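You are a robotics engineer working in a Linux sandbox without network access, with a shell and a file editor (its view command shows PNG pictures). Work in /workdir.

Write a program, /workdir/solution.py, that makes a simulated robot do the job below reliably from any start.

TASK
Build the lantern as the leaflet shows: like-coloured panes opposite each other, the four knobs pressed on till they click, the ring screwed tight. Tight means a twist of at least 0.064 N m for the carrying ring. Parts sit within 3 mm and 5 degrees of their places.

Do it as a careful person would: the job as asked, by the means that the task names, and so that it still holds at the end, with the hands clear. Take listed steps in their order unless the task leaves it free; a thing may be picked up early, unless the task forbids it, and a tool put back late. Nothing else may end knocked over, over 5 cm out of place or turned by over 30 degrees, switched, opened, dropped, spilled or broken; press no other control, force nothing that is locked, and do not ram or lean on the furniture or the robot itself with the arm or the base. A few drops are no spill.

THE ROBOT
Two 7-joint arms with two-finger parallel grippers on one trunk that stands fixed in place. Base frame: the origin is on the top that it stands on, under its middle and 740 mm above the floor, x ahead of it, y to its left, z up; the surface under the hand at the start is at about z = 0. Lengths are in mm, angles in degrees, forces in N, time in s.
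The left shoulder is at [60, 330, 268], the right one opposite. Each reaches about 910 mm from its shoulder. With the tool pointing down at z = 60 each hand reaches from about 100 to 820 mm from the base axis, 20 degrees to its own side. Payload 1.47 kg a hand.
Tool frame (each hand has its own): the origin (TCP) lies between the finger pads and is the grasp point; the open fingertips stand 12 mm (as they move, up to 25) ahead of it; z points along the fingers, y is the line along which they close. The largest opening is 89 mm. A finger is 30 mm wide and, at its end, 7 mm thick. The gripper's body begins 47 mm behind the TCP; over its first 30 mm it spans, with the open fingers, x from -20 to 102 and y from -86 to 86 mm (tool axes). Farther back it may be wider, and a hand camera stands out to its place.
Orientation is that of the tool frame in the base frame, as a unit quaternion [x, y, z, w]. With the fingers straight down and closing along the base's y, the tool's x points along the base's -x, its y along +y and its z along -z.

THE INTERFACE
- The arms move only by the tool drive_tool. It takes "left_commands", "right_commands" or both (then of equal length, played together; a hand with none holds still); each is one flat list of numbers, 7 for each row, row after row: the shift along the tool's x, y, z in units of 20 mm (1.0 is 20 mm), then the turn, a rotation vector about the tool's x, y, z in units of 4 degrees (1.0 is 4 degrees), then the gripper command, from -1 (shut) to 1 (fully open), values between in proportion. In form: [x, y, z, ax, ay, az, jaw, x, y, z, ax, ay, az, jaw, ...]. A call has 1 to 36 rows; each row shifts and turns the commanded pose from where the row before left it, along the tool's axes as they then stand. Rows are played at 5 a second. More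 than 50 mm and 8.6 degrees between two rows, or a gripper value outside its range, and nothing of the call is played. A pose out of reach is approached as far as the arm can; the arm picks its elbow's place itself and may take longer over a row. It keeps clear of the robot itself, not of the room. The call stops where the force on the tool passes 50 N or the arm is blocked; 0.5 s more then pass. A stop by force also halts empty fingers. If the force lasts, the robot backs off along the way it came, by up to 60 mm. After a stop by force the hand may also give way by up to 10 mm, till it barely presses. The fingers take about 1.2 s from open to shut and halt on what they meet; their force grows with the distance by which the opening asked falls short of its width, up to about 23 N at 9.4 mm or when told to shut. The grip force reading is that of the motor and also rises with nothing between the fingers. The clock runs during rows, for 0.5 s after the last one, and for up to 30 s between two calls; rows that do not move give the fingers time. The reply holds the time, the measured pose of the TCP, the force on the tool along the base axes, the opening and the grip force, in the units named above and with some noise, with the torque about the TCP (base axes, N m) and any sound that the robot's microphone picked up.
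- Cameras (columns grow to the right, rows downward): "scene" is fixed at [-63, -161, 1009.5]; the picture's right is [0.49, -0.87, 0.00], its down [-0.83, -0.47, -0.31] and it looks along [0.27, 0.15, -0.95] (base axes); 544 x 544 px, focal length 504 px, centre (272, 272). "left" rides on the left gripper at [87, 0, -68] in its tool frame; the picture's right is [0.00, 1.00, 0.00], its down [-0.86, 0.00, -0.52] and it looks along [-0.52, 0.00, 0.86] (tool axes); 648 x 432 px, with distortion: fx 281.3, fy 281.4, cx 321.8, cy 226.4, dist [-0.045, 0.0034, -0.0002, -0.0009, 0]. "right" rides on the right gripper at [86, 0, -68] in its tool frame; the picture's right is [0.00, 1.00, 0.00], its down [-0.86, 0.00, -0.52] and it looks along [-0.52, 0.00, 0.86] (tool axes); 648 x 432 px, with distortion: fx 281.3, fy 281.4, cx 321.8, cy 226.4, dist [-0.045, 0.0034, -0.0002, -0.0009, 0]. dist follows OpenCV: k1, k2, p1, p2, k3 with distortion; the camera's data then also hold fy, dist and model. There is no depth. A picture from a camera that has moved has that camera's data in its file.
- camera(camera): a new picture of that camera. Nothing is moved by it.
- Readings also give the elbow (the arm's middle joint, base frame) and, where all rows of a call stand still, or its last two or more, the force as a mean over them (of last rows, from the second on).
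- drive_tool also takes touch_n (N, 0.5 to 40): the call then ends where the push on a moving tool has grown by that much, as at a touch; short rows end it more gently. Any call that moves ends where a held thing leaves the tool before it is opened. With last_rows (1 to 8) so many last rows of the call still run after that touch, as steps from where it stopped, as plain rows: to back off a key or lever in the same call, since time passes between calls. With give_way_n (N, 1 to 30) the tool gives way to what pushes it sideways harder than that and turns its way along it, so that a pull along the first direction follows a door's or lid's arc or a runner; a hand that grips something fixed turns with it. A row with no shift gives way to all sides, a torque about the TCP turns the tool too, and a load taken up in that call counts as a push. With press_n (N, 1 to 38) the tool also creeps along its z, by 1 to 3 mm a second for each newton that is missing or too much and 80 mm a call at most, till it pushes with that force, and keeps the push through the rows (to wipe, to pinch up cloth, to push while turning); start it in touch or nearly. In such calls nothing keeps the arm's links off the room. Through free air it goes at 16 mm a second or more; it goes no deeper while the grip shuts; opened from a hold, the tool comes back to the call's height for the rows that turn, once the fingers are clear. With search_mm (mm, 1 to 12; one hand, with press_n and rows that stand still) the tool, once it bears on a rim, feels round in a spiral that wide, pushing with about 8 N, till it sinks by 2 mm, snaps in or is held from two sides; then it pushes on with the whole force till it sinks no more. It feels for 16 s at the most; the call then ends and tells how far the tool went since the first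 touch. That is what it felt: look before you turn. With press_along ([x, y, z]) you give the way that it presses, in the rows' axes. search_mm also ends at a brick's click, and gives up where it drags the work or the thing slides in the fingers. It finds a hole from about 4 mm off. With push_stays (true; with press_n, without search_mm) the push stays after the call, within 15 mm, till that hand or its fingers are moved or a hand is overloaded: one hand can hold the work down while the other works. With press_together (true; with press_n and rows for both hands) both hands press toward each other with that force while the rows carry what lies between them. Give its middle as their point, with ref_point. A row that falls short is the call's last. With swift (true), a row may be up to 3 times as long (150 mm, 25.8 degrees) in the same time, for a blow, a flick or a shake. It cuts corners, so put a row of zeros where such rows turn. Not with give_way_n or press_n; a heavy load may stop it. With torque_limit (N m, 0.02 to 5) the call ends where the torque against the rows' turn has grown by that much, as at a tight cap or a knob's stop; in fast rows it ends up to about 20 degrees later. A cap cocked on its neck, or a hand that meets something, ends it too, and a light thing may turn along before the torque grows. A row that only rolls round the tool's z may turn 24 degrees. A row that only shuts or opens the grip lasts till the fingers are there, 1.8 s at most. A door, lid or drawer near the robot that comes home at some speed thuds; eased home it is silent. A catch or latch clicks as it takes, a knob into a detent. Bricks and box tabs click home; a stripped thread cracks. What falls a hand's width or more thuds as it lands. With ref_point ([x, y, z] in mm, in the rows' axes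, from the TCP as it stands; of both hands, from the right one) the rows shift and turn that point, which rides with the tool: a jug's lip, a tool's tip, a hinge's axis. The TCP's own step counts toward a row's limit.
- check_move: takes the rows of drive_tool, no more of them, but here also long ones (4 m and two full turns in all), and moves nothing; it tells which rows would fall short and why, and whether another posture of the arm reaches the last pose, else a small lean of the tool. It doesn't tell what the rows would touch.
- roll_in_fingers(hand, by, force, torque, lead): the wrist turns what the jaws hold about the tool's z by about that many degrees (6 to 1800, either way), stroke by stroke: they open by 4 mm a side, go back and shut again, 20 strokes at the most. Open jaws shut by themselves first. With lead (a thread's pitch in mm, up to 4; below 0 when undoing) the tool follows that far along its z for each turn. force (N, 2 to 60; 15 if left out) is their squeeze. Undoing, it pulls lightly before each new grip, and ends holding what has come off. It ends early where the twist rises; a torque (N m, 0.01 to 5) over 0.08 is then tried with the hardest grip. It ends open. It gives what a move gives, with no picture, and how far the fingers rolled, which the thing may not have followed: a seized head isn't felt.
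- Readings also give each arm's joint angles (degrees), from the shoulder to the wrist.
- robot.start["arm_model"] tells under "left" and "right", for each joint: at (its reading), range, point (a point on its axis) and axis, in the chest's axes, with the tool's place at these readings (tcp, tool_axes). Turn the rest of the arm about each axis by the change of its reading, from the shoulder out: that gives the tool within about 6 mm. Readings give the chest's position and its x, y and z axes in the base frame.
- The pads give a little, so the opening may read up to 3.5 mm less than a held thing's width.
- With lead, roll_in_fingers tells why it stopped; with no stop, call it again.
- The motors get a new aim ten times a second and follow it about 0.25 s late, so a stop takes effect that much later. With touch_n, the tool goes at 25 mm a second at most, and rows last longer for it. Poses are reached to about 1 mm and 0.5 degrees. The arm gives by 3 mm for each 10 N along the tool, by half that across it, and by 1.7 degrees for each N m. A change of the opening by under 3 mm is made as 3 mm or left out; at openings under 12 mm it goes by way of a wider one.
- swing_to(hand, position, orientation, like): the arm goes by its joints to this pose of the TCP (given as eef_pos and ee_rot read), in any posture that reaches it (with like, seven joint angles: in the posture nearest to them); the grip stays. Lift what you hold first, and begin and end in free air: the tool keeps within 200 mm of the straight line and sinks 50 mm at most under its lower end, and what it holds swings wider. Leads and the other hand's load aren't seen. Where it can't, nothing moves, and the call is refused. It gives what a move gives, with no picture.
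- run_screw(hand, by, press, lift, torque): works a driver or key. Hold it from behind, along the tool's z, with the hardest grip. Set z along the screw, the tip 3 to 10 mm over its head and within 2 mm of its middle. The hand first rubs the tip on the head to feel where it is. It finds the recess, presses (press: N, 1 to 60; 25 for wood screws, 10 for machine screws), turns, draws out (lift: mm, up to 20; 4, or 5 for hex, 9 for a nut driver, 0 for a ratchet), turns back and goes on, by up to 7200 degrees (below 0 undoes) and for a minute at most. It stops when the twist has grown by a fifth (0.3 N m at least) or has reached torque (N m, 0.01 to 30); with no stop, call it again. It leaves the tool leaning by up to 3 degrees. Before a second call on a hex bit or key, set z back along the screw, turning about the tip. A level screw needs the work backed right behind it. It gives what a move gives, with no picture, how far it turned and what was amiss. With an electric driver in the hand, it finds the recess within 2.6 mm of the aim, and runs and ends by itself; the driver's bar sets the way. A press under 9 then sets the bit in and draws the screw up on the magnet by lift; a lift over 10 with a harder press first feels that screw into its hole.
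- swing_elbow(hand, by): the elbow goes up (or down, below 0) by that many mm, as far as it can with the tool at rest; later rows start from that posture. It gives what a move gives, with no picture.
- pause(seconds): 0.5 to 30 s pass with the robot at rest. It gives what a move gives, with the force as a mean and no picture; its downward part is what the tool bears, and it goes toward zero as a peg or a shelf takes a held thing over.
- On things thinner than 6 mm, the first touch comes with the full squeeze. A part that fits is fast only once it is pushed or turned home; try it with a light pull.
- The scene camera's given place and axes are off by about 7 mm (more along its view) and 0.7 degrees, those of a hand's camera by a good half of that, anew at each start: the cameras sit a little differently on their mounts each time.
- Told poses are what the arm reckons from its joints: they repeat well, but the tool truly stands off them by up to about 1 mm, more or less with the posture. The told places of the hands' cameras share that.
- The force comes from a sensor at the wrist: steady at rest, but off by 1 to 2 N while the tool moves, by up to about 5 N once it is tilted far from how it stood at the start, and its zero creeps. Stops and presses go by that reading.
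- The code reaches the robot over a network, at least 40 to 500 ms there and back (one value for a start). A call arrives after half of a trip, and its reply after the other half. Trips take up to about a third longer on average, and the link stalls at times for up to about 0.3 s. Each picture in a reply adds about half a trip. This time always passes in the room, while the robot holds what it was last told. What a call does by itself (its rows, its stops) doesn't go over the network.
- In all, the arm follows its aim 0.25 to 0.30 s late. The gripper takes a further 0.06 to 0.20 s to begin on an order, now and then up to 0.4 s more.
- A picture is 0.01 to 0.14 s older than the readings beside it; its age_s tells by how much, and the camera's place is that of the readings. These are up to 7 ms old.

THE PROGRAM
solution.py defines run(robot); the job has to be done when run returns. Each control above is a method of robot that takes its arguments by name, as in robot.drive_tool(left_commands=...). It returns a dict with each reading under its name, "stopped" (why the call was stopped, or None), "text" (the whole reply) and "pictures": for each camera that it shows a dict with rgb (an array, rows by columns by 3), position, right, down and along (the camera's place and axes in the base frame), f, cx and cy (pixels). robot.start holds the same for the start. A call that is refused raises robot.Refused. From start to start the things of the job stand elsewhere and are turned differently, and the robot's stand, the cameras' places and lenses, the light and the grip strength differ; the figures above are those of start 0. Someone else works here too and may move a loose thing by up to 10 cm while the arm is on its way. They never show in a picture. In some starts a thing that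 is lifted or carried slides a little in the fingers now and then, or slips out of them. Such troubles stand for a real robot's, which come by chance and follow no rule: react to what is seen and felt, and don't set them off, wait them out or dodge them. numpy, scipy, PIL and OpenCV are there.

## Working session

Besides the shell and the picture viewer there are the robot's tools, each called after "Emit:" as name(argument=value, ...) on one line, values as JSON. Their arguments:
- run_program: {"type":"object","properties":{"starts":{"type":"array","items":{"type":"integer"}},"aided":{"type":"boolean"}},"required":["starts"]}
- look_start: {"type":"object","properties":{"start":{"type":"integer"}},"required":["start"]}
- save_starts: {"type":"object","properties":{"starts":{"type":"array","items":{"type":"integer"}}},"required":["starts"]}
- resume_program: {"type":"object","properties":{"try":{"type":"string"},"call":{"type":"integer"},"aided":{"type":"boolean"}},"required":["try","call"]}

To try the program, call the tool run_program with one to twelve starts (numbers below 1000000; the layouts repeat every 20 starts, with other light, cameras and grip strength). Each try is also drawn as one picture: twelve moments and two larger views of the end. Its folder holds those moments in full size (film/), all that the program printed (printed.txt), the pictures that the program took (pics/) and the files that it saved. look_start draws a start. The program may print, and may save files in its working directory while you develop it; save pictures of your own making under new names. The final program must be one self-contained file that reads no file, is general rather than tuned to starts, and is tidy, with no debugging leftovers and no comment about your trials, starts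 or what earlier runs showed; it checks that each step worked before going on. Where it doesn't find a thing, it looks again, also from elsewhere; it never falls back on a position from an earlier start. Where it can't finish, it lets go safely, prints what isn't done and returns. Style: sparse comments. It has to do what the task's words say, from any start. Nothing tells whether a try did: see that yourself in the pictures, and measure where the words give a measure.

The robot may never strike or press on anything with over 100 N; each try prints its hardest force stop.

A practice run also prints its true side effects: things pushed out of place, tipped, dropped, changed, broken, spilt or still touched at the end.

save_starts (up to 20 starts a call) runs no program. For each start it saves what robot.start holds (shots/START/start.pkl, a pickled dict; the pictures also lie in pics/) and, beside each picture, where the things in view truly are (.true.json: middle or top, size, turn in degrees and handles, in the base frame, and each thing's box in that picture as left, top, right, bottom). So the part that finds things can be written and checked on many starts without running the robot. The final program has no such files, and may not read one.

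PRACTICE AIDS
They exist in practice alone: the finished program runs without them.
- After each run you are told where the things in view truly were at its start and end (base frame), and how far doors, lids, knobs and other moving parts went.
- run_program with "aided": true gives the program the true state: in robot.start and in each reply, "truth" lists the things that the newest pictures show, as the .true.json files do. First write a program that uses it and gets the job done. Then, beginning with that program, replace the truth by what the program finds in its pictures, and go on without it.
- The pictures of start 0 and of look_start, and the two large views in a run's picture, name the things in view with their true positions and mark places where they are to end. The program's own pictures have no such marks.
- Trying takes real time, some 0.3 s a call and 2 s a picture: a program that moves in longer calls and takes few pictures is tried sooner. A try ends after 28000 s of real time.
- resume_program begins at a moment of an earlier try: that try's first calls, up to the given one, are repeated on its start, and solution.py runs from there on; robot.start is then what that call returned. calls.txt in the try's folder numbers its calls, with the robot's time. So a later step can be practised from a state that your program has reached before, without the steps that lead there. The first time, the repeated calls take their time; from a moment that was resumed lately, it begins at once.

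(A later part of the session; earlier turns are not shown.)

```bash
cd /workdir; cat src/p6.py src/p7.py
```

```text
# ---------------------------------------------------------------- grasps

Grasp = namedtuple('Grasp', 'tool held width opening cost dig', defaults=[0])

# A standing part: how far down its axis the fingertips go, its width there and the opening to come with.
UPRIGHT = {PLINTH: (38.8, 41, 54), BURNER: (16, 42, 56), POST: (75, 14, 32), PANE: (56, 3, 22), ROOF: (42, 24, 44),
           KNOB: (7.5, 16, 28), RING: (23, 6, 26)}
# A lying part: the place on its axis to hold it by, its offset in the fingers and how far they reach past it.
# The first hold leaves the part's foot free, so that it can be fitted.
LYING = {BURNER: [(25, 0, 9)], KNOB: [(13, -7, 5.8)], RING: [(30, 0, 4.2), (6, 10, 5.5)]}


def upright_grasps(part):
    tip, width, opening = UPRIGHT[part.kind]
    grasps = []
    for lean in (0, 14, -14) if part.kind is ROOF else (0,):
        held = turn(x=180) @ shift(z=-fingertip(width)) @ turn(y=lean) @ shift(z=-tip)
        if part.kind is PLINTH:
            # The jaws seat best on the boss midway between the multiples of 30 degrees.
            ways = [(part.pose, held @ turn(z=yaw)) for yaw in range(15, 360, 30)]
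        else:
            ways = [(part.pose @ turn(z=yaw), held) for yaw in range(0, 360, part.kind.period)]
        grasps += [Grasp(pose @ inverse(held), held, width, opening, abs(lean) / 3) for pose, held in ways]
    return grasps


def grasp_from_above(part, place, offset, depth, skew, lean, cant, slack, cost):
    frame = flat(*moved(part.pose, (0, 0, place)), heading(part.pose[:3, 2]) + 180 + skew)
    frame = frame @ turn(y=lean) @ turn(x=cant) @ DOWN @ shift(-offset)
    x, y, z = moved(inverse(frame) @ part.pose, part.kind.points).T
    y = y[(np.abs(x) < 16) & (z < depth + 3)]
    width = np.ptp(y)
    tool = frame @ shift(0, y.min() + width / 2, depth - fingertip(width))
    return Grasp(tool, inverse(tool) @ part.pose, width, width + slack, cost)


def fitting_grasps(part):
    """Grasps in which the part can go straight to its seat, the best first."""
    if part.upright or part.kind not in SMALL:
        yield from upright_grasps(part)
    elif part.kind is BURNER:
        for cost, (lean, cant) in enumerate(product((-30, -15, -42, 0), (0, -12, 12))):
            yield grasp_from_above(part, *LYING[BURNER][0], 0, lean, cant, 14, cost)
    elif not part.leaning and abs(tilt(part.pose) - part.kind.lying[0]) < 10:
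        for slack in (11, 6):
            yield grasp_from_above(part, *LYING[part.kind][0], 0, 0, 0, slack, 11 - slack)


@lru_cache(None)
def variations():
    """Ways of coming at a part, each with its cost, the plainest first."""
    skews = {0: 0, 22: 3.5, 45: 10, 68: 12, 90: 9, 112: 12, 135: 10, 158: 3.5}
    ways = product(skews, (0, 180), (0, 14, -14, 28, -28, 42, -42), (0, 14, -14), (0, 7, -7, 11, -11), (0, 2, 3.5), (11, 6))
    return sorted((skews[skew] + abs(lean) / 7 + abs(cant) / 4 + offset ** 2 / 40 + less * 1.5 + (11 - slack) * 0.6,
                   skew - half_turn, lean, cant, offset, less, slack) for skew, half_turn, lean, cant, offset, less, slack in ways)


def grasps_clash(a, b):
    """Whether two hands would be in each other's way."""
    boxes = gripper_boxes(a.tool, a.width) + gripper_boxes(a.tool, a.opening)
    return any(room_along([b.tool], cloud_of(opening), boxes) < 3 for opening in (b.width, b.opening))


@lru_cache(None)
def crosswise_grasps(kind):
    """Grasps on a post or a pane that stands at the origin; those that leave its top free cost less."""
    model = Part(kind, np.eye(4))
    if kind is POST:
        width, openings, roll, places, depths = 14, (30, 21), 0, (50, 38, 62, 26, 75, 90), (5.5, 2)
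    else:
        width, openings, roll, places, depths = 78, (89, 84), 90, (46, 32, 60), (9, 4.5, 0.3)
    ways = [(shift(z=35) @ turn(z=180) @ shift(z=-fingertip(UPRIGHT[kind][1])), *UPRIGHT[kind][1:], 2, 0)]
    for place, depth, opening, angle in product(places, depths, openings, range(-150, 151, 15)):
        sine, cosine = np.abs(np.sin(np.radians(angle))), np.abs(np.cos(np.radians(angle)))
        if sine > 0.45 and (kind is POST or cosine < 0.01 + (depth > 1) * depth / 8):
            tool = flat(0, 0, place, roll) @ turn(y=angle) @ DOWN @ shift(z=(depth - 15.5 * cosine) / sine - fingertip(width))
            cost = abs(place - places[0]) / 8 + (depths[0] - depth) * 0.8 + (openings[0] - opening) * 0.7 + 4 * cosine + (angle > 0)
            ways.append((tool, width, opening, cost, 2.7 * (depth < 1)))
    grasps = [Grasp(tool, inverse(tool), *rest) for tool, *rest in ways if room_along([tool], cloud_of(rest[1]), model.boxes()) > 2]
    return [grasp._replace(cost=grasp.cost + 20 * all(grasps_clash(grasp, other) for other in upright_grasps(model))) for grasp in grasps]


def long_grasps(part):
    """Grasps on a fallen post or pane from above, the best first; a post rolls square as the fingers shut on it."""
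    grasps = []
    for roll, grasp in product(range(0, 360, 15 if part.kind is POST else 180), crosswise_grasps(part.kind)):
        tool = part.pose @ turn(z=roll) @ grasp.tool
        if tilt(tool) > 125:
            grasps.append(grasp._replace(tool=tool, cost=grasp.cost + (180 - tilt(tool) + abs((roll + 45) % 90 - 45)) / 8))
    return sorted(grasps, key=lambda grasp: grasp.cost)


def any_grasps(part):
    """Grasps that will do for laying the part down elsewhere or for handing it over, the best first."""
    if part.kind in LONG:
        yield from long_grasps(part)
        return
    if part.upright:
        yield from upright_grasps(part)
    for cost, skew, lean, cant, offset, less, slack in variations():
        for place, shifted, depth in LYING[part.kind]:
            by_socket = part.kind is RING and shifted
            aside = offset / 3 + shifted * np.cos(np.radians(skew)) if by_socket else offset
            grasp = grasp_from_above(part, place, aside, depth - less, skew, lean, cant, slack, cost)
            if grasp.width < 26 if by_socket else not (part.kind is RING and part.leaning and abs(skew) != 90):
                yield grasp


# ---------------------------------------------------------------- routes

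Route = namedtuple('Route', 'hand top near goal joints cost grasp', defaults=[None])


def cloud_of(opening, kind=None, held=None):
    """The gripper's points in the tool frame, with those of its load."""
    points, room = gripper_cloud(round(opening))
    if kind is None:
        return points, room
    return np.vstack([points, moved(held, kind.cloud)]), np.r_[room, np.zeros(len(kind.cloud))]


def room_along(poses, cloud, boxes, least=-np.inf):
    room = 40
    for pose in poses:
        room = clearance(moved(pose, cloud[0]), cloud[1], boxes, room)
        if room < least:
            break
    return room


def follow(scene, hand, joints, poses):
    """The posture in which the arm ends when it follows the poses from a posture, or None."""
    path = [joints]
    for pose in poses:
        reached = hand.arm.solve(pose, path[-1], 12)
        if not len(reached) or np.abs(reached[0] - path[-1]).max() > 40:
            return None
        path.append(reached[0])
    return path[-1] if scene.arm_room(hand, path[1:]) >= 0 else None


def plan_route(scene, hand, goal, opening, back, load=(), without=(), kind=None, least=0.8):
    """The way down from flying height to a pose by way of a pose near it, or None.

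    load is (kind, pose in the tool frame); it is kept clear from the near pose up. kind is what the fingers come
    around: a small part may be, and a long one must be, approached along the tool's axis.
    """
    boxes = scene.obstacles(without, hand)
    bare, loaded = cloud_of(opening), cloud_of(opening, *load)
    room = room_along([goal], bare, boxes)
    postures = hand.postures(goal) if room >= least else []
    axis = -goal[:3, 2]
    inward = UP + 0.5 * turn(z=heading(np.array([340, 0]) - goal[:2, 3]))[:3, 0]
    ways = [(UP, UP)] + [(axis, UP), (axis, axis)] * bool(kind in SMALL and 0.5 < axis[2] < 0.99) + [(UP, inward)]
    if kind in LONG:
        ways = ways * bool(axis[2] > 0.99) + list(product([axis + aside * goal[:3, 0] for aside in (0, 0.3, -0.3)], (UP, inward)))
    for first, second in ways if postures else ():
        near = shift(*first * back) @ goal
        rise = max(10, scene.height() + 40 - moved(near, loaded[0])[:, 2].min())
        top = shift(*second * rise / second[2]) @ near
        if (room_along(along(goal, near, 12), bare, boxes, least) < least
                or room_along(along(near, top, 25), loaded, boxes, 3) < 3 or room_along([top], loaded, boxes) < 12
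                or first is not UP and room_along(along(goal, near, 12)[1:], loaded, boxes) < -2 * (kind in LONG)):
            continue
        for posture in postures[:3]:
            joints = follow(scene, hand, posture, through([goal, near, top], 60))
            if joints is not None and not hand.bars(goal, joints):
                cost = hand.arm.strain(posture)[0] + hand.effort(joints) + 2 * max(0, 2 - room)
                return Route(hand, top, near, goal, joints, cost)
    return None


def easiest(routes, batch=6, shunned=()):
    """The routes that exist, sorted by their cost a few at a time; those like a shunned one come last."""
    def fresh(route):
        failures = sum(alike(route.goal, other.goal) for other in shunned)
        if failures:
            stale.append(route._replace(cost=route.cost + 10 * failures))
        return not failures

    stale, routes = [], filter(fresh, filter(None, routes))
    while some := list(islice(routes, batch)):
        yield from sorted(some, key=lambda route: route.cost)
    yield from sorted(stale, key=lambda route: route.cost)


def pick_routes(scene, hands, part, grasps, least=0.8):
    boxes = scene.obstacles([part])
    back = {POST: 64, PANE: 55, ROOF: 55}.get(part.kind, 50)
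    for grasp in grasps:
        if all(room_along([grasp.tool], cloud_of(opening), boxes) >= least for opening in (grasp.width, grasp.opening)):
            for hand in hands:
                load = () if part.kind is PLINTH or part.state == 'offered' else (part.kind, grasp.held)
                route = plan_route(scene, hand, grasp.tool, grasp.opening, back, load, [part], part.kind, least)
                if route:
                    yield route._replace(cost=route.cost + grasp.cost, grasp=grasp)


# How a part goes into its seat: how far above it the two first meet, from how far above the seat is looked at,
# how far short the part may stop, the push that tells a touch and the opening that lets go.
Fit = namedtuple('Fit', 'entry hover slack touch release')
FITS = {BURNER: Fit(6, 40, 3.5, 5, 58), POST: Fit(16, 48, 7, 7, 32), PANE: Fit(94, 128, 5.5, 6, 22),
        ROOF: Fit(14, 110, 6, 7, 44), KNOB: Fit(10, 34, 3.5, 5, 28), RING: Fit(10, 34, 3.5, 5, 48)}


def seat_routes(scene, hand, kind, held, seat):
    for yaw in range(0, 360, kind.period if kind in (POST, PANE, ROOF) else 15):
        yield plan_route(scene, hand, seat @ turn(z=yaw) @ inverse(held), FITS[kind].release, FITS[kind].hover, (kind, held))


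def press_routes(scene, hands, knob):
    """Routes that bring shut fingers onto a knob's tip: their side if the tool is level already, else their end."""
    tip = moved(knob.pose, UP * 26)
    ways = [(hand, hand.aim, (-15, 0, fingertip(0) - 12)) for hand in hands if hand.aim[2, 0] > 0.98]
    ways += [(hand, turn(z=yaw) @ DOWN, (0, 3.5, fingertip(0))) for yaw in range(0, 360, 45) for hand in hands]
    for hand, tool, contact in ways:
        goal = shift(*(tip - moved(tool, contact))) @ tool
        route = plan_route(scene, hand, goal, 0, 16, without=[knob])
        yield route and route._replace(grasp=Grasp(goal, inverse(goal) @ knob.pose, 0, 0, 0))


def vantages(scene, hands, place, distance, load=()):
    """Routes to poses from which a camera looks at a place."""
    for farther, lean in ((0, 8), (30, 20), (70, 31), (130, 20), (200, 31)):
        for yaw, hand in product(range(0, 360, 45), hands):
            tool = flat(*place, yaw) @ turn(y=lean) @ DOWN
            tool = tool @ shift(*-moved(CAMERA, (0, 0, distance + farther)))
            eye = moved(tool, CAMERA[:3, 3])
            if not any(box.hides(eye, place + UP * 8 - eye, 0, 0.85) for box in scene.things()):
                route = plan_route(scene, hand, tool, 89, 0, least=10)
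                yield route and route._replace(cost=route.cost + farther / 10)


def offer_routes(scene, giver, taker, grasp, site):
    """Routes on which a hand holds its load out, beside the site, for a grasp that is given in the load's frame."""
    kind, own = giver.part.kind, inverse(giver.held)
    level = np.eye(4)
    level[:3, :3] = Rotation.align_vectors((0, -giver.side, 0), own[:3, 2] - grasp.tool[:3, 2])[0].as_matrix()

    def cost(pose):
        axes, (x, y, z) = pose[:3, :3] @ (own + grasp.tool)[:3, 2], moved(pose, kind.middle)
        return 3 * axes[2] - axes[0] + z / 100 + abs(y) / 200 - min(160, length((x, y) - site[:2, 3])) / 50

    poses = [flat(x, y, z, yaw) @ turn(y=spin) @ level @ shift(*-kind.middle)
             for x, y, z, yaw, spin in product((320, 420), (-140, 0, 140), (230, 310), (0, -25, 25), range(0, 360, 30))]
    for pose in sorted(poses, key=cost)[:150]:
        route = plan_route(scene, giver, pose @ own, giver.opening, 70, (kind, giver.held), kind=kind, least=10)
        joints = route and follow(scene, giver, route.joints, through([route.top, route.near, route.goal], 60))
        if joints is not None:
            there, later = copy(giver), copy(scene)
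            there.pose, there.joints, there.part = route.goal, joints, Part(kind, pose, state='offered')
            later.hands, later.parts = [there, taker], scene.parts + [there.part]
            for other in pick_routes(later, [taker], there.part, [grasp._replace(tool=pose @ grasp.tool)], 2):
                yield route._replace(cost=route.cost + other.cost + cost(pose), grasp=grasp)


def rest_routes(scene, later, takers, hand, opening):
    """Routes that lay a hand's load down where each of the takers could later pick it up for fitting."""
    kind, pose = hand.part.kind, hand.part.pose
    slope, height = (0, kind.half[2]) if hand.part.upright else kind.lying
    places = grid(span(170, 510, 20), span(-420, 420, 20), [25])
    free = np.min([box.distance(places) for box in scene.things() + later.things()], 0)
    costs = np.minimum(free, 110) / -40 + length(places - hand.pose[:3, 3]) / 400 + np.abs(places[:, 1]) / 300
    costs += [1.5 * (scene.level(place) == 0) + 99 * (abs(scene.from_edge(place)) < 32) for place in places]
    points, room = cloud_of(opening, kind, hand.held)
    costs += 99 * (free < 42)
    while costs.min() < 50:
        place = places[np.argmin(costs)]
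        costs[length(places - place) < 35] = 99
        for direction in range(0, 360, 45):
            laid = Part(kind, kind.pose((*place[:2], scene.level(place) + height), direction, slope))
            if not all(any(pick_routes(later, [taker], laid, islice(fitting_grasps(laid), 4), 1.1)) for taker in takers):
                continue
            for share in (1, 0.6, 0):
                tool = turn(z=direction) @ turn(y=share * (slope - tilt(pose))) @ turn(z=-heading(pose[:3, 2])) @ pose @ inverse(hand.held)
                tool[:3, 3] += laid.middle - moved(tool @ hand.held, kind.middle)
                tool = raised(tool, scene.level(place) + 1 - (moved(tool, points)[:, 2] - room).min())
                if moved(tool @ hand.held, kind.points)[:, 2].min() < scene.level(place) + 7:
                    route = plan_route(scene, hand, tool, opening, 45, (kind, hand.held))
                    yield route and route._replace(cost=route.cost + 5 * (1 - share))


# ---------------------------------------------------------------- moving the hands

# Where to feel for a seat: across the fingers and along their closing line.
PROBES = [(0, 0)] + [point[:2] for radius, count in ((2.3, 6), (4.4, 10))
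                     for point in sorted(circle(radius, 0, count), key=lambda point: abs(point[1]))]


class Crew:
    """Moves the two hands about the scene, one at a time."""

    def __init__(self, robot):
        self.hands = [Hand(robot, 'left'), Hand(robot, 'right')]
        self.scene = Scene(self.hands)
        self.route, self.sweeps = None, 0
        SCENE[0] = self.scene  #D

    def loaded(self):
        return next((hand for hand in self.hands if hand.part), None)

    def other(self, hand):
        return self.hands[hand is self.hands[0]]

    def cloud(self, hand, sag=0):
        """The hand's points, with its load sunk so far in the fingers."""
        load = (hand.part.kind, shift(z=sag * (hand.part.kind in LONG)) @ hand.held) if hand.part else ()
        return cloud_of(max(0, hand.opening), *load)

    def move(self, hand, pose, **options):
        hand.go(pose, **options)
        if hand.stopped:
            raise Failed(f'the {hand.name} hand was stopped ({hand.stopped})')

    def leave(self, hand):
        """Goes back up the way that the hand came."""
        while hand.way_out:
            self.move(hand, hand.way_out[0], step=40)
            hand.way_out.pop(0)

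    def fly(self, hand, pose, joints):
        """Swings to a pose at flying height, by way of higher postures if need be."""
        self.leave(hand)
        boxes, cloud = self.scene.obstacles(hand=hand), self.cloud(hand)
        high = hand.postures(flat(340, 230 * hand.side, 440, 135 * hand.side) @ DOWN)[0]
        lifted = [np.r_[high[:4], wrist[4:]] for wrist in (hand.joints, (hand.joints + joints) / 2, joints)]
        aside = hand.postures(hand.parking)[0]
        ways = [[aside]] + [[np.r_[aside[:6], roll]] for roll in (hand.joints[6], joints[6], 0)]
        if not flipped(hand.joints) and not flipped(joints):
            ways = [lifted[1:2], [high], lifted[::2], [lifted[0], high, lifted[2]]] + ways[:1]
        ends = [hand.joints, joints]
        least = min(10, room_along(hand.arm.forward(ends)[0], cloud, boxes) - 1)
        least_for_arm = min(0, self.scene.arm_room(hand, ends) - 3)
        for stops in [[]] + ways:
            legs = zip([hand.joints, *stops], [*stops, joints])
            path = np.vstack([np.linspace(a, b, int(np.abs(a - b).max() / 4) + 2) for a, b in legs])
            if (room_along(hand.arm.forward(path)[0], cloud, boxes, least) >= least
                    and self.scene.arm_room(hand, path) >= least_for_arm):
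                if all(map(hand.swing, stops)) and hand.swing(joints, pose):
                    return True
                if hand.stopped:
                    raise Failed(f'the {hand.name} hand was stopped ({hand.stopped})')
        log('   no flight', hand.joints, joints)  #D
        return False

    def park(self, hand):
        if not hand.parked:
            hand.parked = any(self.fly(hand, hand.parking, joints) for joints in hand.postures(hand.parking)[:3])
            if not hand.parked:
                away = shift(0, 60 * hand.side, 70) @ hand.aim
                if room_along(along(hand.aim, away, 15), self.cloud(hand), self.scene.obstacles(hand=hand)) > 5:
                    hand.way_out = [away]
                raise Failed(f'the {hand.name} hand cannot get out of the way')

    def cuts_across(self, route):
        """Whether the hand can go straight on to the route's near pose."""
        hand = route.hand
        return (hand.way_out and length(rotation_between(hand.aim, route.near)) < 100 and apart(hand.aim, route.near) < 330
                and all(room_along(along(hand.aim, route.near, 15), self.cloud(hand, sag), self.scene.obstacles(hand=hand), least)
                        >= least for sag, least in ((0, 6), (27, 0)))
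                and follow(self.scene, hand, hand.joints, along(hand.aim, route.near, 60) + [route.goal]) is not None
                and hand.can_go(route.near, route.goal, route.near, route.top))

    def approach(self, routes):
        """Takes a hand to the near pose of the first of the routes that works."""
        for route in islice(routes, 12):
            hand, self.route = route.hand, route
            log(' route', hand.name, 'cost %.1f' % route.cost, ps(route.goal), route.joints.round())  #D
            if not self.other(hand).offering:
                self.park(self.other(hand))
            hand.parked = False
            direct = self.cuts_across(route)
            if direct:
                self.move(hand, route.near, step=40, wait=1)
            elif not (self.fly(hand, route.top, route.joints) and hand.can_go(route.near, route.goal)):
                hand.barred.append(route)
                continue
            hand.way_out = [route.top]
            if hand.part is None:
                hand.open(route.grasp.opening if route.grasp else 89)
            if not direct:
                self.move(hand, route.near, wait=1)
            if apart(hand.pose, route.near) < 4:
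                return route
        raise Failed('no hand can get there')

    def views_of(self, place, count, distance=175, hands=None):
        """Pictures of a place from different sides."""
        def sight(eye):
            return (eye - place) / length(eye - place)

        routes = list(islice(filter(None, vantages(self.scene, hands or self.hands, place, distance)), 14))
        views = []
        while len(views) < count and (routes or not views):
            routes.sort(key=lambda route: route.cost + route.hand.effort(route.joints))
            views.append(self.approach(routes).hand.look('view'))
            routes = [route for route in routes if sight(moved(route.goal, CAMERA[:3, 3])) @ sight(views[-1].origin) < 0.9]
        return views

    def sweep(self):
        """Pictures of the whole table from straight above, from other places than the last times."""
        dx, dy = ((0, 0), (-60, -70), (70, 60), (-60, 60), (70, -70))[self.sweeps % 5]
        self.sweeps += 1
        views = []
        for hand in sorted(self.hands, key=lambda hand: hand.parked):
            for x, y in ((250, 80), (250, 250), (250, 420), (410, 420), (410, 250), (410, 80)):
                tool = flat(x + dx, (y + dy) * hand.side, self.scene.height() + 180, 90 * hand.side) @ turn(y=31) @ DOWN
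                route = plan_route(self.scene, hand, tool @ shift(*-CAMERA[:3, 3]), 89, 0, least=5)
                if route:
                    with suppress(Failed):
                        views.append(self.approach([route]).hand.look('sweep'))
        if not views:
            raise Failed('no hand can look over the table')
        return views

    def ease(self, hand, rest):
        """Backs off until the force on the tool is as it was at rest."""
        hand.aim = hand.pose
        for _ in range(4):
            if length(hand.force - rest) > 2:
                hand.go(shift(*(hand.force - rest) * (0.2, 0.2, 0.42)) @ hand.aim, step=3, wait=1)
                hand.aim = hand.pose

    def press(self, hand, force, rest):
        """Presses straight down for a moment."""
        hand.drive(hand.still(8), press_n=force, press_along=(-UP @ hand.pose[:3, :3]).tolist())
        self.ease(hand, rest)

    def lower(self, hand, goal, fit):
        """Lowers the load into its seat; where it meets a rim, it lifts the load and tries beside it."""
        rest, edge = hand.force, np.inf
        for across, aside in PROBES:
            seat = shift(*(np.cross(UP, goal[:3, 1]) * across + goal[:3, 1] * aside)) @ goal
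            hand.go(raised(seat, fit.entry + 4 if edge == np.inf else edge + 4), step=5, touch_n=fit.touch)
            if not hand.stopped:
                hand.go(raised(seat, fit.entry - 6), step=2, touch_n=fit.touch)
            if not hand.stopped:
                hand.go(raised(seat, -8), step=3.5, touch_n=fit.touch)
            short = hand.pose[2, 3] - goal[2, 3]
            log('  probe %.1f %.1f short by %.1f' % (across, aside, short), hand.force - rest)  #D
            if 2 < short < fit.entry - 2.5:
                self.press(hand, 11, rest)
                short = hand.pose[2, 3] - goal[2, 3]
                log('  pressed, short by %.1f' % short)  #D
            if -fit.slack - 2 < short < min(fit.slack, edge - fit.entry / 3):
                return
            edge = max(short, min(edge - 1, fit.entry))
            self.move(hand, raised(hand.aim, edge + 4 - short), step=4)
            if not max(-fit.slack, fit.entry - 20) < short < fit.entry + 8:
                break
        raise Failed(f'the {hand.part.kind.name} does not go into its seat')

    def let_go(self, hand, opening, state=None):
        if hand.part and state:
            hand.part.pose, hand.part.state = hand.pose @ hand.held, state
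        hand.part = None
        hand.grip(opening)
        self.move(hand, between(hand.aim, hand.way_out[0], min(1, 25 / max(1, apart(hand.aim, hand.way_out[0])))), step=8)
        self.move(hand, hand.way_out[0], wait=1)
        hand.way_out.pop(0)
```

```bash
cd /workdir; cat src/p8.py
```

```text
# ---------------------------------------------------------------- finding things

EDGES = {PLINTH: PLINTH_EDGES, POST: POST_EDGES, ROOF: ROOF_EDGES}
TOP_EDGES = {PLINTH: PLINTH_EDGES, POST: POST_TOP_EDGES, PANE: PANE_TOP_EDGES, ROOF: ROOF_EDGES}
# How far a part may be off in the fingers: the reach of the search and the spread of the fit.
PLAY = {POST: ((0, 0, 34), (0.1, 0.1, 5, 0.02, 0.02, 0.1)), ROOF: ((3, 0, 8), (1.5, 0.5, 3, 1, 2, 3))}
LEANS = [(0, 0), (9, 0), (-9, 0), (0, 9), (0, -9)]


class Scout(Crew):
    """Finds the parts with the hands' cameras and keeps track of them."""

    def __init__(self, robot):
        super().__init__(robot)
        self.plinth, self.surveyed = None, False

    def survey(self):
        scene = self.scene
        for hand in self.hands:
            self.leave(hand)
            hand.open(89)
            views = [hand.look('fingers')]
            hand.grip(35)
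            matched = calibrate_on_fingers(hand.lens, views + [hand.look('fingers')])
            log('fingers', matched, hand.lens.fix)  #D
        views = self.sweep()
        scene.parts = []
        scene.tray, scene.leaflet = find_tray(views), find_leaflet(views)
        scene.stock_racks()
        pose = scene.find_plate(views, PLINTH)
        if pose is None:
            raise Failed('the plinth is not seen')
        self.plinth = Part(PLINTH, pose)
        scene.parts.append(self.plinth)
        for hand in sorted(self.hands, key=lambda hand: hand.parked):
            views += self.calibrate(hand)
        scene.parts = [self.plinth]
        scene.tray = find_tray([view.place() for view in views])
        scene.stock_racks()
        scene.tell_colours(views)
        scene.take_stock(views)
        self.surveyed = True
        log('tray', ps(scene.tray), 'leaflet', scene.leaflet is not None and ps(scene.leaflet))  #D

    def calibrate(self, hand):
        before = hand.lens.fix
        for distance in (190, 215, 240):
            views = self.views_of(moved(self.plinth.pose, UP * PLINTH_HEIGHT), 3, distance, [hand])
            pose = self.scene.find_plate(views, PLINTH)
            if pose is not None:
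                self.plinth.pose = pose
                pose, matched = calibrate_on_plinth(hand.lens, views, pose)
                log('calibrated', hand.name, matched, hand.lens.fix, ps(pose))  #D
                if matched > 0.5:
                    self.plinth.pose = pose
                    return views
            hand.lens.fix = before
        raise Failed(f'the {hand.name} camera does not show the plinth well')

    def search(self, part):
        """Looks for a lost part: around where it was, then everywhere."""
        for place in [None] if part.sought or part.pose is None else [np.r_[part.middle[:2], 20], None]:
            part.sought = True
            views = self.sweep() if place is None else self.views_of(place, 3, 290)
            if part.kind in SMALL:
                self.scene.take_stock(views)
            else:
                pose = self.trace(views, part, place) if part.kind in LONG else self.scene.find_plate(views, part.kind)
                if pose is not None:
                    part.locate(pose)
                    tlog(views[-1], part)  #D
            if part.state != 'lost':
                return

    def trace(self, views, part, place):
        """The pose of a fallen post or pane, from these pictures and two close ones; or None."""
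        place = moved(self.scene.find_long(views, part, place)[0], part.kind.middle)
        pose, matched = self.scene.find_long(views + self.views_of(place, 2, 190), part, place)
        return pose if matched > 0.33 else None

    def inspect(self, part):
        """Finds from close pictures how a loose part lies."""
        if part.kind in LONG:
            return part.lose(part.pose)
        place = part.middle
        views = self.views_of(place, 2)
        patches = [Patch(view, part.kind, place, self.scene.evidence(view, [part])[part.kind.material]) for view in views]
        found = self.scene.identify(patches, place)
        if found is None:
            part.lose(part.pose)
            raise Failed(f'the {part.kind.name} is no longer where it was')
        part.pose, part.leaning, part.inspected = found.pose, found.leaning, True
        tlog(views[-1], part)  #D

    def sight(self, view, part, pose):
        """Where a picture shows a part that is expected at a pose; None if it is not there."""
        if part.kind is BURNER and part.upright:
            pose, matched = seek_bowl(view, pose, (5, 5, 0), [(0, 0)])
        elif part.kind in SMALL:
            patch = Patch(view, part.kind, moved(pose, part.kind.middle), self.scene.evidence(view, [part])[part.kind.material], 8)
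            pose = refine([patch], pose, False).pose
            log('  sight', part.kind.name, ps(pose), 'fill %.2f con %.2f' % (patch.fill(pose), patch.contrast(pose)))  #D
            return pose if patch.fill(pose) > (0.2 if part.kind is BURNER else 0.45) and patch.contrast(pose) > 0.8 else None
        else:
            boxes = self.scene.things([part] * (part.kind is POST))
            pose, matched = seek_pose(view, EDGES[part.kind], pose, (5, 5, 0), [2.5, 2.5, 0.9, 0.1, 0.1, 1], boxes)
        log('  sight', part.kind.name, ps(pose), 'matched %.2f' % matched)  #D
        return pose if matched > 0.35 else None

    def sight_load(self, hand, view):
        """Corrects how the load sits in the fingers, where the picture shows it clearly."""
        kind, pose = hand.part.kind, view.tool @ hand.held
        if kind is BURNER:
            pose, quality = seek_bowl(view, pose, (3, 3, 4), LEANS)
        elif kind in SMALL:
            mirrored = view.map('dark').clip(0) * (view.map('felt') < 0) * 1.3 - 1
            behind = self.scene.backdrop() + [box for part in self.scene.standing() for box in part.boxes()]
            values = np.maximum(view.map(kind.material), mirrored) * ~view.hidden(view.fingers(), 0) * ~view.hidden(behind, 3)
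            patch, pivot = Patch(view, kind, moved(pose, kind.middle), values), shift(z=20)

            def posed(step):
                return view.tool @ pivot @ nudged(np.eye(4), [step[0], step[3], step[1], 0, 3 * step[2], 0]) @ inverse(pivot) @ hand.held

            pose = fit_outline([patch], posed, 4, np.array([0.15, 1.5, 0.8, 6])).pose
            quality = patch.fill(pose)
        elif kind in LONG and not hand.bound_for:
            pose, quality = fit_crosswise(view, kind, hand.held)
        elif kind is PANE:
            pose, quality = seek_pane(view, pose), 1
        else:
            pose, quality = seek_pose(view, EDGES[kind], pose, *PLAY[kind], Part(kind, pose).boxes() if kind is ROOF else ())
        log('  load', kind.name, (inverse(view.tool) @ pose - hand.held)[:3, 3], rotation_between(hand.held, inverse(view.tool) @ pose), 'q %.2f' % quality)  #D
        if quality > 0.38:
            hand.held = inverse(view.tool) @ pose
        tlog(view, Part(kind, view.tool @ hand.held, state='held'))  #D

    def sight_lantern(self, hand, view):
        """Corrects the place of the lantern from the topmost parts that a picture shows of it."""
        built = self.scene.of(ROOF, 'fitted') or [self.plinth] + self.scene.of(POST, 'fitted')
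        frame = self.plinth.pose
        edges = np.vstack([placed(inverse(frame) @ part.pose, TOP_EDGES[part.kind]) for part in built])
        boxes = self.scene.things() + (Part(hand.part.kind, view.tool @ hand.held).boxes() if hand.part else [])
        if view.shows(moved(frame, edges[:, :3]), boxes).sum() < 30:
            return
        fits = []
        for reach, yaw in ((5, 0), (25, 0), (25, 4), (25, -4), (25, 8), (25, -8)):
            if not any(matched > 0.4 for _, matched in fits):
                fits.append(seek_pose(view, edges, frame @ turn(z=yaw), (reach, reach, 0), [2.5, 2.5, 0.9, 0.1, 0.1, 1], boxes))
        pose, matched = fits[-1] if fits[-1][1] > 0.4 else fits[0]
        log('  lantern', (pose - frame)[:3, 3], '%.1f matched %.2f' % (rotation_between(frame, pose)[2], matched), len(fits))  #D
        if matched < 0.25:
            if all(part.state != 'fitted' for part in self.scene.standing([self.plinth])):
                self.plinth.lose(frame)
            raise Failed('the lantern is not seen where it stood')
        change = flat(*pose[:2, 3], FELT, heading(pose[:3, 0])) @ inverse(frame)
        for part in self.scene.parts:
            if part.state == 'fitted':
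                part.pose = change @ part.pose

    def confirm(self, hand, part):
        """Checks that a part sits where it was put, from elsewhere too if the first picture doesn't show it."""
        for views in (lambda: [hand.look('done_' + part.kind.name)],
                      lambda: self.views_of(moved(part.pose, 2 * part.kind.middle), 2, 150, [hand])):
            for view in views():
                tlog(view, part)  #D
                if part.kind is BURNER:
                    pose, matched = seek_bowl(view, part.pose, (5, 5, 0), LEANS)
                else:
                    pose, matched = seek_pose(view, TOP_EDGES[part.kind], part.pose, (3, 3, 0), [1.5, 1.5, 0.9, 0.1, 0.1, 1],
                                              self.scene.things())
                log('  verify', (pose - part.pose)[:3, 3], 'tilt %.1f matched %.2f' % (tilt(pose), matched))  #D
                if matched > 0.35:
                    if part.kind is BURNER and (tilt(pose) > 5 or apart(pose, part.pose) > 3.5):
                        part.pose, part.state, part.inspected = pose, 'loose', True
                        raise Failed('the burner sits askew')
                    return
        part.lose(part.pose)
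        raise Failed(f'the {part.kind.name} is not in its seat')


# ---------------------------------------------------------------- picking up and laying down

class Porter(Scout):
    """Takes parts up and puts them down."""

    def __init__(self, robot):
        super().__init__(robot)
        self.site, self.shunned, self.failures = None, [], 0

    def routes_to(self, part, grasps, batch=6, keep=None):
        """Routes for picking a part up; the more attempts have failed, the tighter they may be."""
        least = max(-1.0, 0.8 - 0.4 * max(0, self.failures - 1))
        hands = [hand for hand in self.hands if hand.part is None]
        return easiest(filter(keep, pick_routes(self.scene, hands, part, grasps, least)), batch, self.shunned)

    def reach(self, route, part):
        """Brings the open fingers from the route's near pose around a part."""
        hand, goal = route.hand, part.pose @ inverse(route.grasp.held)
        if part.state != 'offered':
            goal[2, 3] = route.goal[2, 3]
        near = shift(*(route.near - route.goal)[:3, 3]) @ goal
        if room_along(along(goal, near, 12), cloud_of(route.grasp.opening), self.scene.obstacles([part])) < -1.2:
            raise Failed(f'the {part.kind.name} needs another grasp')
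        self.move(hand, near)
        hand.way_out.insert(0, near)
        self.move(hand, between(near, goal, 0.35), step=15)
        hand.go(goal @ shift(z=route.grasp.dig), step=4, touch_n=5)
        if apart(hand.pose, goal) > 3 + route.grasp.dig:
            part.inspected = False
            raise Failed(f'the fingers meet something on the way to the {part.kind.name}')
        if hand.stopped:
            hand.go(between(hand.aim, near, 0.02))
        return goal

    def grab(self, part, routes, bound_for):
        """Shuts a hand on a part, where it is seen just before."""
        route = self.approach(routes)
        hand, grasp = route.hand, route.grasp
        part.pose = grasp.tool @ grasp.held
        if part.kind not in LONG or part.kind is POST and bound_for:
            view = hand.look('grab_' + part.kind.name)
            pose = self.sight(view, part, part.pose)
            if pose is None and part.kind is not POST:
                part.lose(part.pose)
                raise Failed(f'the {part.kind.name} is no longer where it was')
            part.pose = part.pose if pose is None else pose
            tlog(view, part)  #D
        goal = self.reach(route, part)
        hand.grip(0)
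        hand.drive(hand.still(1))
        if not max(1.5, grasp.width - 5 if bound_for or part.kind in LONG else 4) < hand.opening < grasp.width + 4:
            part.inspected = False
            if hand.opening < 1.5 and part.kind not in SMALL and part.state != 'offered':
                part.lose(part.pose)
            hand.grip(grasp.opening)
            raise Failed(f'the fingers missed the {part.kind.name}')
        hand.part, hand.bound_for, part.state = part, bound_for, 'held'
        hand.held = inverse(hand.pose) @ goal @ grasp.held
        hand.held[1, 3] = grasp.held[1, 3]
        return hand

    def pick(self, part, routes, bound_for=None):
        hand = self.grab(part, routes, bound_for)
        self.move(hand, between(hand.aim, hand.way_out[0], 0.4), step=5)
        self.move(hand, hand.way_out[0], step=15, wait=1)
        hand.way_out.pop(0)
        if bound_for and part.kind in (KNOB, RING):
            self.sight_load(hand, hand.look('held_' + part.kind.name))

    def pick_anyhow(self, part):
        """Picks a part up so that it can be laid down elsewhere or handed over; False if no hand can take it."""
        if not any(self.routes_to(part, any_grasps(part), 1)):
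            return False
        if not part.inspected:
            self.inspect(part)
        if part.state == 'loose':
            self.pick(part, self.routes_to(part, any_grasps(part), 4))
        return True

    def lay_down(self, hand, takers):
        """Lays a small part on a free place where the takers, or else any hand, can pick it up for fitting."""
        part, opening = hand.part, hand.opening + 14
        later = self.scene.later(part.kind, self.site)
        routes = (easiest(rest_routes(self.scene, later, hands, hand, opening), 3, self.shunned) for hands in (takers, [hand]))
        route = self.approach(chain.from_iterable(routes))
        hand.way_out.insert(0, route.near)
        self.move(hand, raised(route.goal, 22), step=15)
        hand.go(raised(route.goal, -2), step=2.5, touch_n=3)
        part.inspected, part.leaning, part.handy = False, False, True
        self.let_go(hand, opening, 'loose')

    def hand_over(self, giver, seat):
        """Passes a post or a pane to the other hand: by its top if that is free, else so that its top comes free."""
        part, taker = giver.part, self.other(giver)
        self.sight_load(giver, giver.look('cross_' + part.kind.name))
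        own = Grasp(inverse(giver.held), giver.held, giver.opening, min(89, giver.opening + 16), 0)
        by_top = [grasp._replace(cost=3 * abs(grasp.tool[:3, 1] @ own.tool[:3, 1])) for grasp in upright_grasps(Part(part.kind, np.eye(4)))]
        others = [grasp._replace(tool=turn(z=yaw) @ grasp.tool) for grasp in crosswise_grasps(part.kind) if grasp.cost < 4
                  for yaw in range(0, 360, part.kind.period)]
        free = (grasp for grasps in (by_top, others) for grasp in sorted(grasps, key=lambda grasp: grasp.cost) if not grasps_clash(own, grasp))
        routes = (route for grasp in islice(free, 6) for route in islice(offer_routes(self.scene, giver, taker, grasp, self.site), 6))
        route = self.approach(easiest(routes, 12, self.shunned))
        giver.way_out.insert(0, route.near)
        self.move(giver, route.goal, step=15, wait=2)
        self.sight_load(giver, giver.look('offer_' + part.kind.name))
        part.pose, part.state = giver.pose @ giver.held, 'offered'
        grasp = route.grasp._replace(tool=part.pose @ route.grasp.tool)
        self.grab(part, self.routes_to(part, [grasp]), seat if any(route.grasp is other for other in by_top) else None)
        part.state = 'offered'
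        self.let_go(giver, own.opening)

    def separate(self, hand):
        """Takes the empty hand away after a hand-over."""
        self.park(self.other(hand))
        hand.part.state, hand.way_out = 'held', hand.way_out[-1:]

    def put_back(self, hand):
        """Returns a post, a pane or the roof to its rack."""
        part, slipping = hand.part, hand.slipping
        held = shift(z=45 * slipping) @ hand.held
        route = self.approach(easiest(seat_routes(self.scene, hand, part.kind, held, part.home), 4, self.shunned))
        hand.way_out.insert(0, route.near)
        if slipping:
            hand.go(raised(route.goal, -15), step=5, touch_n=3)
        else:
            self.lower(hand, route.goal, FITS[POST])
        self.let_go(hand, FITS[part.kind].release)
        part.lose(part.home)
```

```bash
cd /workdir; cat src/p9.py
```

```text
# ---------------------------------------------------------------- the job

PITCH = 1
TIGHT = 0.095


class Seat:
    """A place in the plinth's frame, and the part that has been put there."""

    def __init__(self, kind, pose, red=False):
        self.kind, self.pose, self.red = kind, pose, red
        self.part, self.fast, self.misses, self.turned = None, False, 0, 0

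    @property
    def filled(self):
        return self.part is not None and self.part.state == 'fitted'

    @property
    def done(self):
        return self.filled and (self.fast or self.kind not in (KNOB, RING))


def lantern_seats():
    return ([Seat(BURNER, shift(z=PLINTH_HEIGHT))]
            + [Seat(POST, shift(43 * i, 43 * j, 22)) for i, j in CORNERS]
            + [Seat(PANE, turn(z=yaw) @ shift(0, 43, PLINTH_HEIGHT), yaw % 180 > 0) for yaw in (90, 270, 0, 180)]
            + [Seat(ROOF, shift(z=133))]
            + [Seat(KNOB, shift(43 * i, 43 * j, 138)) for i, j in CORNERS]
            + [Seat(RING, shift(z=193))])


class Job(Porter):
    """Builds the lantern, one step after the other."""

    def __init__(self, robot):
        super().__init__(robot)
        self.refused = robot.Refused
        self.seats, self.tidied = lantern_seats(), []

    # ---- the plinth and the room around it

    def choose_site(self):
        """A place on the tray for the lantern, square to it and as far from the small parts as can be."""
        scene = self.scene
        small = scene.small_parts()
        stuck = [part for part in small if not any(self.routes_to(part, any_grasps(part), 1))]
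        yaw = 90 * round(heading((inverse(scene.tray) @ self.plinth.pose)[:3, 0]) / 90)

        def cost(site):
            gaps = [(block(site, 64, 0, 99).distance(part.middle) - part.kind.half.max(), part in stuck) for part in small]
            return (((site[0, 3] - 300) / 25) ** 2 + (site[1, 3] / 90) ** 2 + apart(site, self.plinth.pose) / 150
                    + sum((1 + 9 * hard) * (3 * (gap < 10) + 2 * ramp(gap, 70, 10)) for gap, hard in gaps))

        def works(site):
            posts = [box for seat in self.seats if seat.kind is POST for box in Part(POST, site @ seat.pose).boxes()]
            grasps = [upright_grasps(pane)[0].tool for pane in scene.of(PANE)]
            return (block(site, 64, 0, 99).distance(moved(scene.tray, (*PEGS[0], 20))) > 10
                    and room_along(grasps, cloud_of(22), posts) > 3)

        sites = [scene.tray @ flat(x, y, FELT, yaw) for x in span(-40, 40, 10) for y in span(-60, 70, 10)]
        return next(filter(works, sorted(sites, key=cost)))

    def on_site(self, part):
        points = moved(part.pose, part.kind.points)
        return clearance(points, np.full(len(points), 8), Part(LANTERN, self.site).boxes()) < 0

    def tidy(self, stage):
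        """Takes up a small part that lies on the site, or that could not be taken once the lantern stands."""
        for part in self.scene.small_parts():
            if not part.handy:
                later, grasps = self.scene.later(part.kind, self.site), chain(fitting_grasps(part), any_grasps(part))
                part.handy = not self.on_site(part) and any(pick_routes(later, self.hands, part, grasps, 1.1))
                log('TIDY', part.kind.name, part.middle) if not part.handy else None  #D
                if not part.handy and self.failures < 4 and self.pick_anyhow(part):
                    return
        self.tidied.append(stage)

    def plan(self):
        self.site = self.choose_site()
        log('SITE', ps(self.site), 'plinth', ps(self.plinth.pose))  #D

    def plinth_ways(self):
        """Free ways for the plinth to its site, the lowest first; on the lowest it is only lightened and slid."""
        scene, pose = self.scene, self.plinth.pose
        start = flat(*pose[:2, 3], FELT, heading(pose[:3, 0]))
        end = min((self.site @ turn(z=yaw) for yaw in range(0, 360, 90)), key=lambda pose: length(rotation_between(start, pose)))
        sagging, boxes = (PLINTH.cloud - 6 * UP, np.zeros(len(PLINTH.cloud))), scene.things([self.plinth])
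        least = min(5, room_along([start], sagging, boxes) - 0.5, room_along([end], sagging, boxes) - 0.5)
        stops = [between(start, end, 0.5) @ shift(*place) for place in grid(span(-150, 150, 30), span(-150, 150, 30), [0])]
        stops = [stop @ turn(*rotation_between(stop, other)) for stop in stops + [start, end] for other in (stop, start, end)
                 if scene.from_edge(stop[:3, 3]) < max(-10, scene.from_edge(start[:3, 3]) + 1)]
        stops.sort(key=lambda stop: round(apart(start, stop) + apart(stop, end)))
        for height in (2, 12, 24, 34, 56, 90)[int(scene.from_edge(start[:3, 3]) > 35):]:
            ways = ([raised(pose, height) for pose in (start, stop, end)] for stop in stops)
            yield from islice((way for way in ways if room_along(through(way, 10), sagging, boxes, least) >= least), 5)

    def can_carry(self, hand, joints, tools):
        return (room_along(through(tools, 15), cloud_of(42), self.scene.obstacles([self.plinth], hand), 0) >= 0
                and follow(self.scene, hand, joints, through(tools, 60)) is not None)

    def set_plinth(self):
        scene, plinth = self.scene, self.plinth
        if plinth.state == 'lost':
            self.search(plinth)
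        if plinth.state == 'lost':
            raise Failed('the plinth is not found')
        if any(map(self.on_site, scene.small_parts())):
            self.site, self.tidied = None, []
            raise Failed('the site is not free')
        if plinth.state == 'held':
            self.set_down(self.loaded())
        routes = list(self.routes_to(plinth, upright_grasps(plinth), 24))
        hand = self.grab(plinth, (route for way in self.plinth_ways() for route in routes if not route.hand.bars(route.goal, route.joints) and self.can_carry(
            route.hand, route.joints, [route.top] + [pose @ inverse(route.grasp.held) for pose in way])), plinth)
        ways = ([pose @ inverse(hand.held) for pose in way] for way in self.plinth_ways())
        way = next((way for way in ways if self.can_carry(hand, hand.joints, way) and hand.can_go(*way)), None)
        if way is None:
            raise Failed('the plinth cannot be brought to its site')
        log('  way', *[ps(pose @ hand.held) for pose in way])  #D
        for pose, step in zip(way, (2, 6, 6)):
            hand.way_out = [raised(pose, 50), raised(pose, 150)]
            self.move(hand, pose, step=step, twist=2.5)
        self.set_down(hand)
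        pose = self.sight(hand.look('plinth_down'), plinth, plinth.pose)
        if pose is None or apart(pose, self.site) > 10:
            plinth.lose(plinth.pose)
            raise Failed('the plinth is not on its site')
        self.site = plinth.pose = flat(*pose[:2, 3], FELT, heading(pose[:3, 0]))
        plinth.state = 'fitted'

    def set_down(self, hand):
        """Lowers the load until what is under it bears it, and lets go."""
        lowest = moved(hand.aim @ hand.held, hand.part.kind.points)[:, 2].min()
        hand.go(raised(hand.aim, -4 - lowest), step=3, touch_n=9 if hand.part is self.plinth else 4)
        hand.way_out = [raised(hand.aim, 55), raised(hand.aim, 170)]
        self.let_go(hand, hand.opening + 16, 'loose')

    # ---- fitting parts

    def can_fit(self, hand, held, seat):
        return any(seat_routes(self.scene, hand, seat.kind, held, self.plinth.pose @ seat.pose))

    def seat_for(self, part):
        return next(seat for seat in self.seats if seat.kind is part.kind and seat.red == part.red and not seat.filled)

    def fetch(self, seat):
        """Picks up a part of a seat's kind: for fitting if that can be done, else so that it can be made handier."""
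        kind, known = seat.kind, {}

        def routes(part):
            def fits(route):
                key = route.hand, part.red, tuple(np.round(route.grasp.held[:3].ravel() * 3))
                if key not in known:
                    known[key] = self.can_fit(route.hand, route.grasp.held, self.seat_for(part))
                return known[key]

            return self.routes_to(part, fitting_grasps(part), 6, fits)

        for state in ('loose', 'racked') if self.failures < 3 else ('racked', 'loose'):
            parts = sorted(self.scene.of(kind, state), key=lambda part: not part.inspected)
            options = [(route.cost - 3 * part.inspected + 50 * (part.red != seat.red), index)
                       for index, part in enumerate(parts) for route in islice(routes(part), 1)]
            rough = [part for part in parts if state == 'loose' and kind is not ROOF and not part.inspected]
            if options:
                part = parts[min(options)[1]]
                return self.inspect(part) if part in rough else self.pick(part, routes(part), self.seat_for(part))
            if state == 'loose' and kind is not ROOF and any(map(self.pick_anyhow, parts)):
                return None
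            if rough:
                return self.inspect(rough[0])
        for part in self.scene.of(kind, 'lost')[:1]:
            self.search(part)
        raise Failed(f'no {kind.name} can be taken')

    def put_down(self, hand):
        """Lays a small part down for a hand that can fit it."""
        seat = next(seat for seat in self.seats if not seat.done)
        takers = self.hands
        if seat.kind is hand.part.kind and self.plinth.state == 'fitted':
            model = Part(seat.kind, seat.kind.pose((0, 0, 0), 0, seat.kind.lying[0]))
            held = next(fitting_grasps(model)).held
            takers = [taker for taker in sorted(self.hands, key=lambda other: other is not hand) if self.can_fit(taker, held, seat)][:1]
        self.lay_down(hand, takers)

    def mount(self, seat):
        """Fits the part in the hand to its seat."""
        hand, fit = self.loaded(), FITS[seat.kind]
        part = hand.part
        seat.misses += 1
        if part.kind in SMALL and seat.misses % 2 == 0:
            hand.bound_for = None
        routes = seat_routes(self.scene, hand, part.kind, hand.held, self.plinth.pose @ seat.pose)
        route = self.approach(easiest(routes, 12, self.shunned))
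        if hand.slipping:
            raise Failed(f'the {part.kind.name} is slipping')
        place = seat.pose @ turn(z=heading((inverse(self.plinth.pose @ seat.pose) @ route.goal @ hand.held)[:3, 0]))
        view = hand.look('over_' + part.kind.name)
        if part.kind not in (KNOB, RING):
            self.sight_load(hand, view)
        else:  #D
            tlog(view, Part(part.kind, view.tool @ hand.held, state='held'))  #D
        self.sight_lantern(hand, view)
        goal = self.plinth.pose @ place @ inverse(hand.held)
        near = raised(goal, fit.hover)
        self.move(hand, near)
        hand.way_out.insert(0, near)
        hand.heard = ''
        try:
            self.lower(hand, goal, fit)
        except Failed:
            # A part that slips out now may well drop into its seat; the checks that follow will tell.
            if hand.part:
                raise
        seat.part, seat.fast, seat.turned = part, 'snap' in hand.heard and part.kind is KNOB, 0
        part.pose, part.state = self.plinth.pose @ place, 'fitted'
        self.let_go(hand, fit.release)
        if part.kind not in (KNOB, RING):
            self.confirm(hand, part)
        else:  #D
            tlog(hand.look('done_' + part.kind.name), part)  #D

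    def click(self, seat):
        """Presses a knob home with the shut fingers."""
        knob = seat.part
        route = self.approach(easiest(press_routes(self.scene, self.hands, knob), 1, self.shunned))
        hand = route.hand
        if route.goal[2, 2] < -0.9:
            self.sight_lantern(hand, hand.look('press'))
        goal = knob.pose @ inverse(route.grasp.held)
        hand.way_out.insert(0, raised(goal, 16))
        self.move(hand, hand.way_out[0])
        rest = hand.force
        hand.go(raised(goal, -8), step=2, touch_n=4)
        log('  tip at %.1f' % (hand.pose[2, 3] - goal[2, 3]))  #D
        if not hand.stopped:
            knob.lose(knob.pose)
            raise Failed('the knob is not on its pin')
        before, hand.heard = hand.pose[2, 3], ''
        for force in (25, 32, 38):
            if not hand.heard:
                self.press(hand, force, rest)
        if 'snap' not in hand.heard or 'pop' in hand.heard:
            self.move(hand, raised(goal, 6), step=4)
            hand.go(raised(goal, -8), step=2, touch_n=4)
            log('  tip now at %.1f' % (hand.pose[2, 3] - goal[2, 3]))  #D
            if not hand.stopped or hand.pose[2, 3] > max(before - 1.2, goal[2, 3] - 1.5):
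                raise Failed('the knob does not click')
        seat.fast = True
        self.move(hand, hand.way_out[0], step=8)
        hand.way_out.pop(0)

    def stroke(self, hand, rest, most):
        """Turns the ring, in small steps where it resists; gives the angle and whether it is tight."""
        start, angle, careful, twists = hand.aim, 0, 0, [0]
        while angle < (most + 20 if careful else most - 3):
            if careful:
                hand.go(hand.aim @ turn(z=1.2), wait=2)
                careful -= 1
                twists.append(hand.torque[2] - rest)
                if twists[-1] > 1.5 * TIGHT or min(twists[-2:]) > TIGHT:
                    return angle, True
            else:
                step = min(60, most - angle)
                hand.go(hand.aim @ shift(z=PITCH * step / 400) @ turn(z=step), twist=10, torque_limit=0.05)
                careful = 30 if hand.stopped else 0
            angle = (rotation_between(start, hand.aim)[2] + 90) % 360 - 90
        return angle, False

    def screw(self, seat):
        """Turns the ring down by its hoop, stroke by stroke, until it is tight."""
        ring = seat.part
        route = self.approach(self.routes_to(ring, [grasp._replace(opening=46) for grasp in upright_grasps(ring)], 4))
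        hand, ring.pose = route.hand, route.grasp.tool @ route.grasp.held
        view = hand.look('ring')
        self.sight_lantern(hand, view)
        tlog(view, ring)  #D
        self.reach(route, ring)
        for _ in range(20):
            if hand.roll > 60:
                for _ in range(2):
                    self.move(hand, hand.aim @ turn(z=-90), twist=22)
            hand.drive(hand.still(3))
            rest = hand.torque[2]
            hand.grip(0)
            if hand.opening < 3:
                hand.grip(46)
                ring.lose(ring.pose)
                raise Failed('the ring is not on its thread')
            angle, tight = self.stroke(hand, rest, min(180, 95 - hand.roll))
            seat.turned += angle
            ring.pose = ring.pose @ shift(z=-PITCH * angle / 360) @ turn(z=-angle)
            hand.grip(46)
            log('  turned %.0f' % seat.turned, tight, 'roll %.0f' % hand.roll)  #D
            if tight:
                tlog(hand.look('tight'), ring)  #D
                seat.fast = seat.turned > 3 * 360
                break
        if not seat.fast:
            raise Failed('the ring does not go down on its thread')

    # ---- the order of the steps

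    def next_step(self):
        """The first thing that remains to be done, with its arguments; None once the lantern is built."""
        hand = self.loaded()
        seat = next((seat for seat in self.seats if not seat.done), None)
        if not self.surveyed:
            return self.survey,
        if hand and hand.part is self.plinth:
            return self.set_plinth,
        if hand and (hand.offering or hand.slipping):
            return self.separate if hand.offering else self.put_back, hand
        if hand and hand.bound_for and self.plinth.state == 'fitted':
            return self.mount, hand.bound_for
        if hand:
            return (self.put_down, hand) if hand.part.kind in SMALL else (self.hand_over, hand, self.seat_for(hand.part))
        if seat is None:
            return None
        for part in self.scene.parts:
            if part.state == 'lost' and not part.sought:
                return self.search, part
        if self.site is None:
            return self.plan,
        stage = seat.kind if self.plinth.state == 'fitted' else PLINTH
        if stage not in self.tidied + [POST, KNOB, RING]:
            return self.tidy, stage
        if stage is PLINTH:
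            return self.set_plinth,
        if not seat.filled:
            return self.fetch, seat
        return self.click if seat.kind is KNOB else self.screw, seat

    def progress(self):
        return self.surveyed + (self.surveyed and self.plinth.state == 'fitted') + sum(seat.done for seat in self.seats)

    def build(self):
        """Takes the steps until the lantern stands or too many of them have led nowhere."""
        best, steps, trouble = 0, 0, 'the steps lead nowhere'
        while step := self.next_step():
            if steps > 45 or self.failures > 12:
                raise Failed(trouble)
            steps, self.route = steps + 1, None
            for hand in self.hands:
                hand.may_flip, hand.barred = self.failures > 3, hand.barred * (steps > 1 and self.failures % 5 < 4)
            log('STEP', step[0].__name__, *[getattr(getattr(a, 'kind', a), 'name', '') for a in step[1:]], '@%.0f' % self.hands[0].reply['time'])  #D
            try:
                step[0](*step[1:])
            except (Failed, self.refused) as error:
                log('FAILED', error)  #D
                self.failures, trouble = self.failures + 1, error
                self.shunned += [self.route] * bool(self.route)
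            if self.progress() > best:
                best, steps, self.failures, self.shunned = self.progress(), 0, 0, []

    def finish(self):
        """Puts down what is still held and takes the hands away."""
        for attempt in range(4):
            with suppress(Failed, self.refused):
                hand = self.loaded()
                if hand and hand.offering:
                    self.separate(hand)
                if hand and (hand.part is self.plinth or attempt > 1):
                    self.set_down(hand)
                elif hand and hand.part.kind in SMALL:
                    self.lay_down(hand, [])
                elif hand:
                    self.put_back(hand)
                for hand in self.hands:
                    self.park(hand)

    def undone(self):
        return ', '.join(dict.fromkeys(seat.kind.name for seat in self.seats if not seat.done))


def run(robot):
    job = Job(robot)
    try:
        job.build()
    except Failed as error:
        print(f'Not done: {job.undone()} ({error}).')
    finally:
        job.finish()
```

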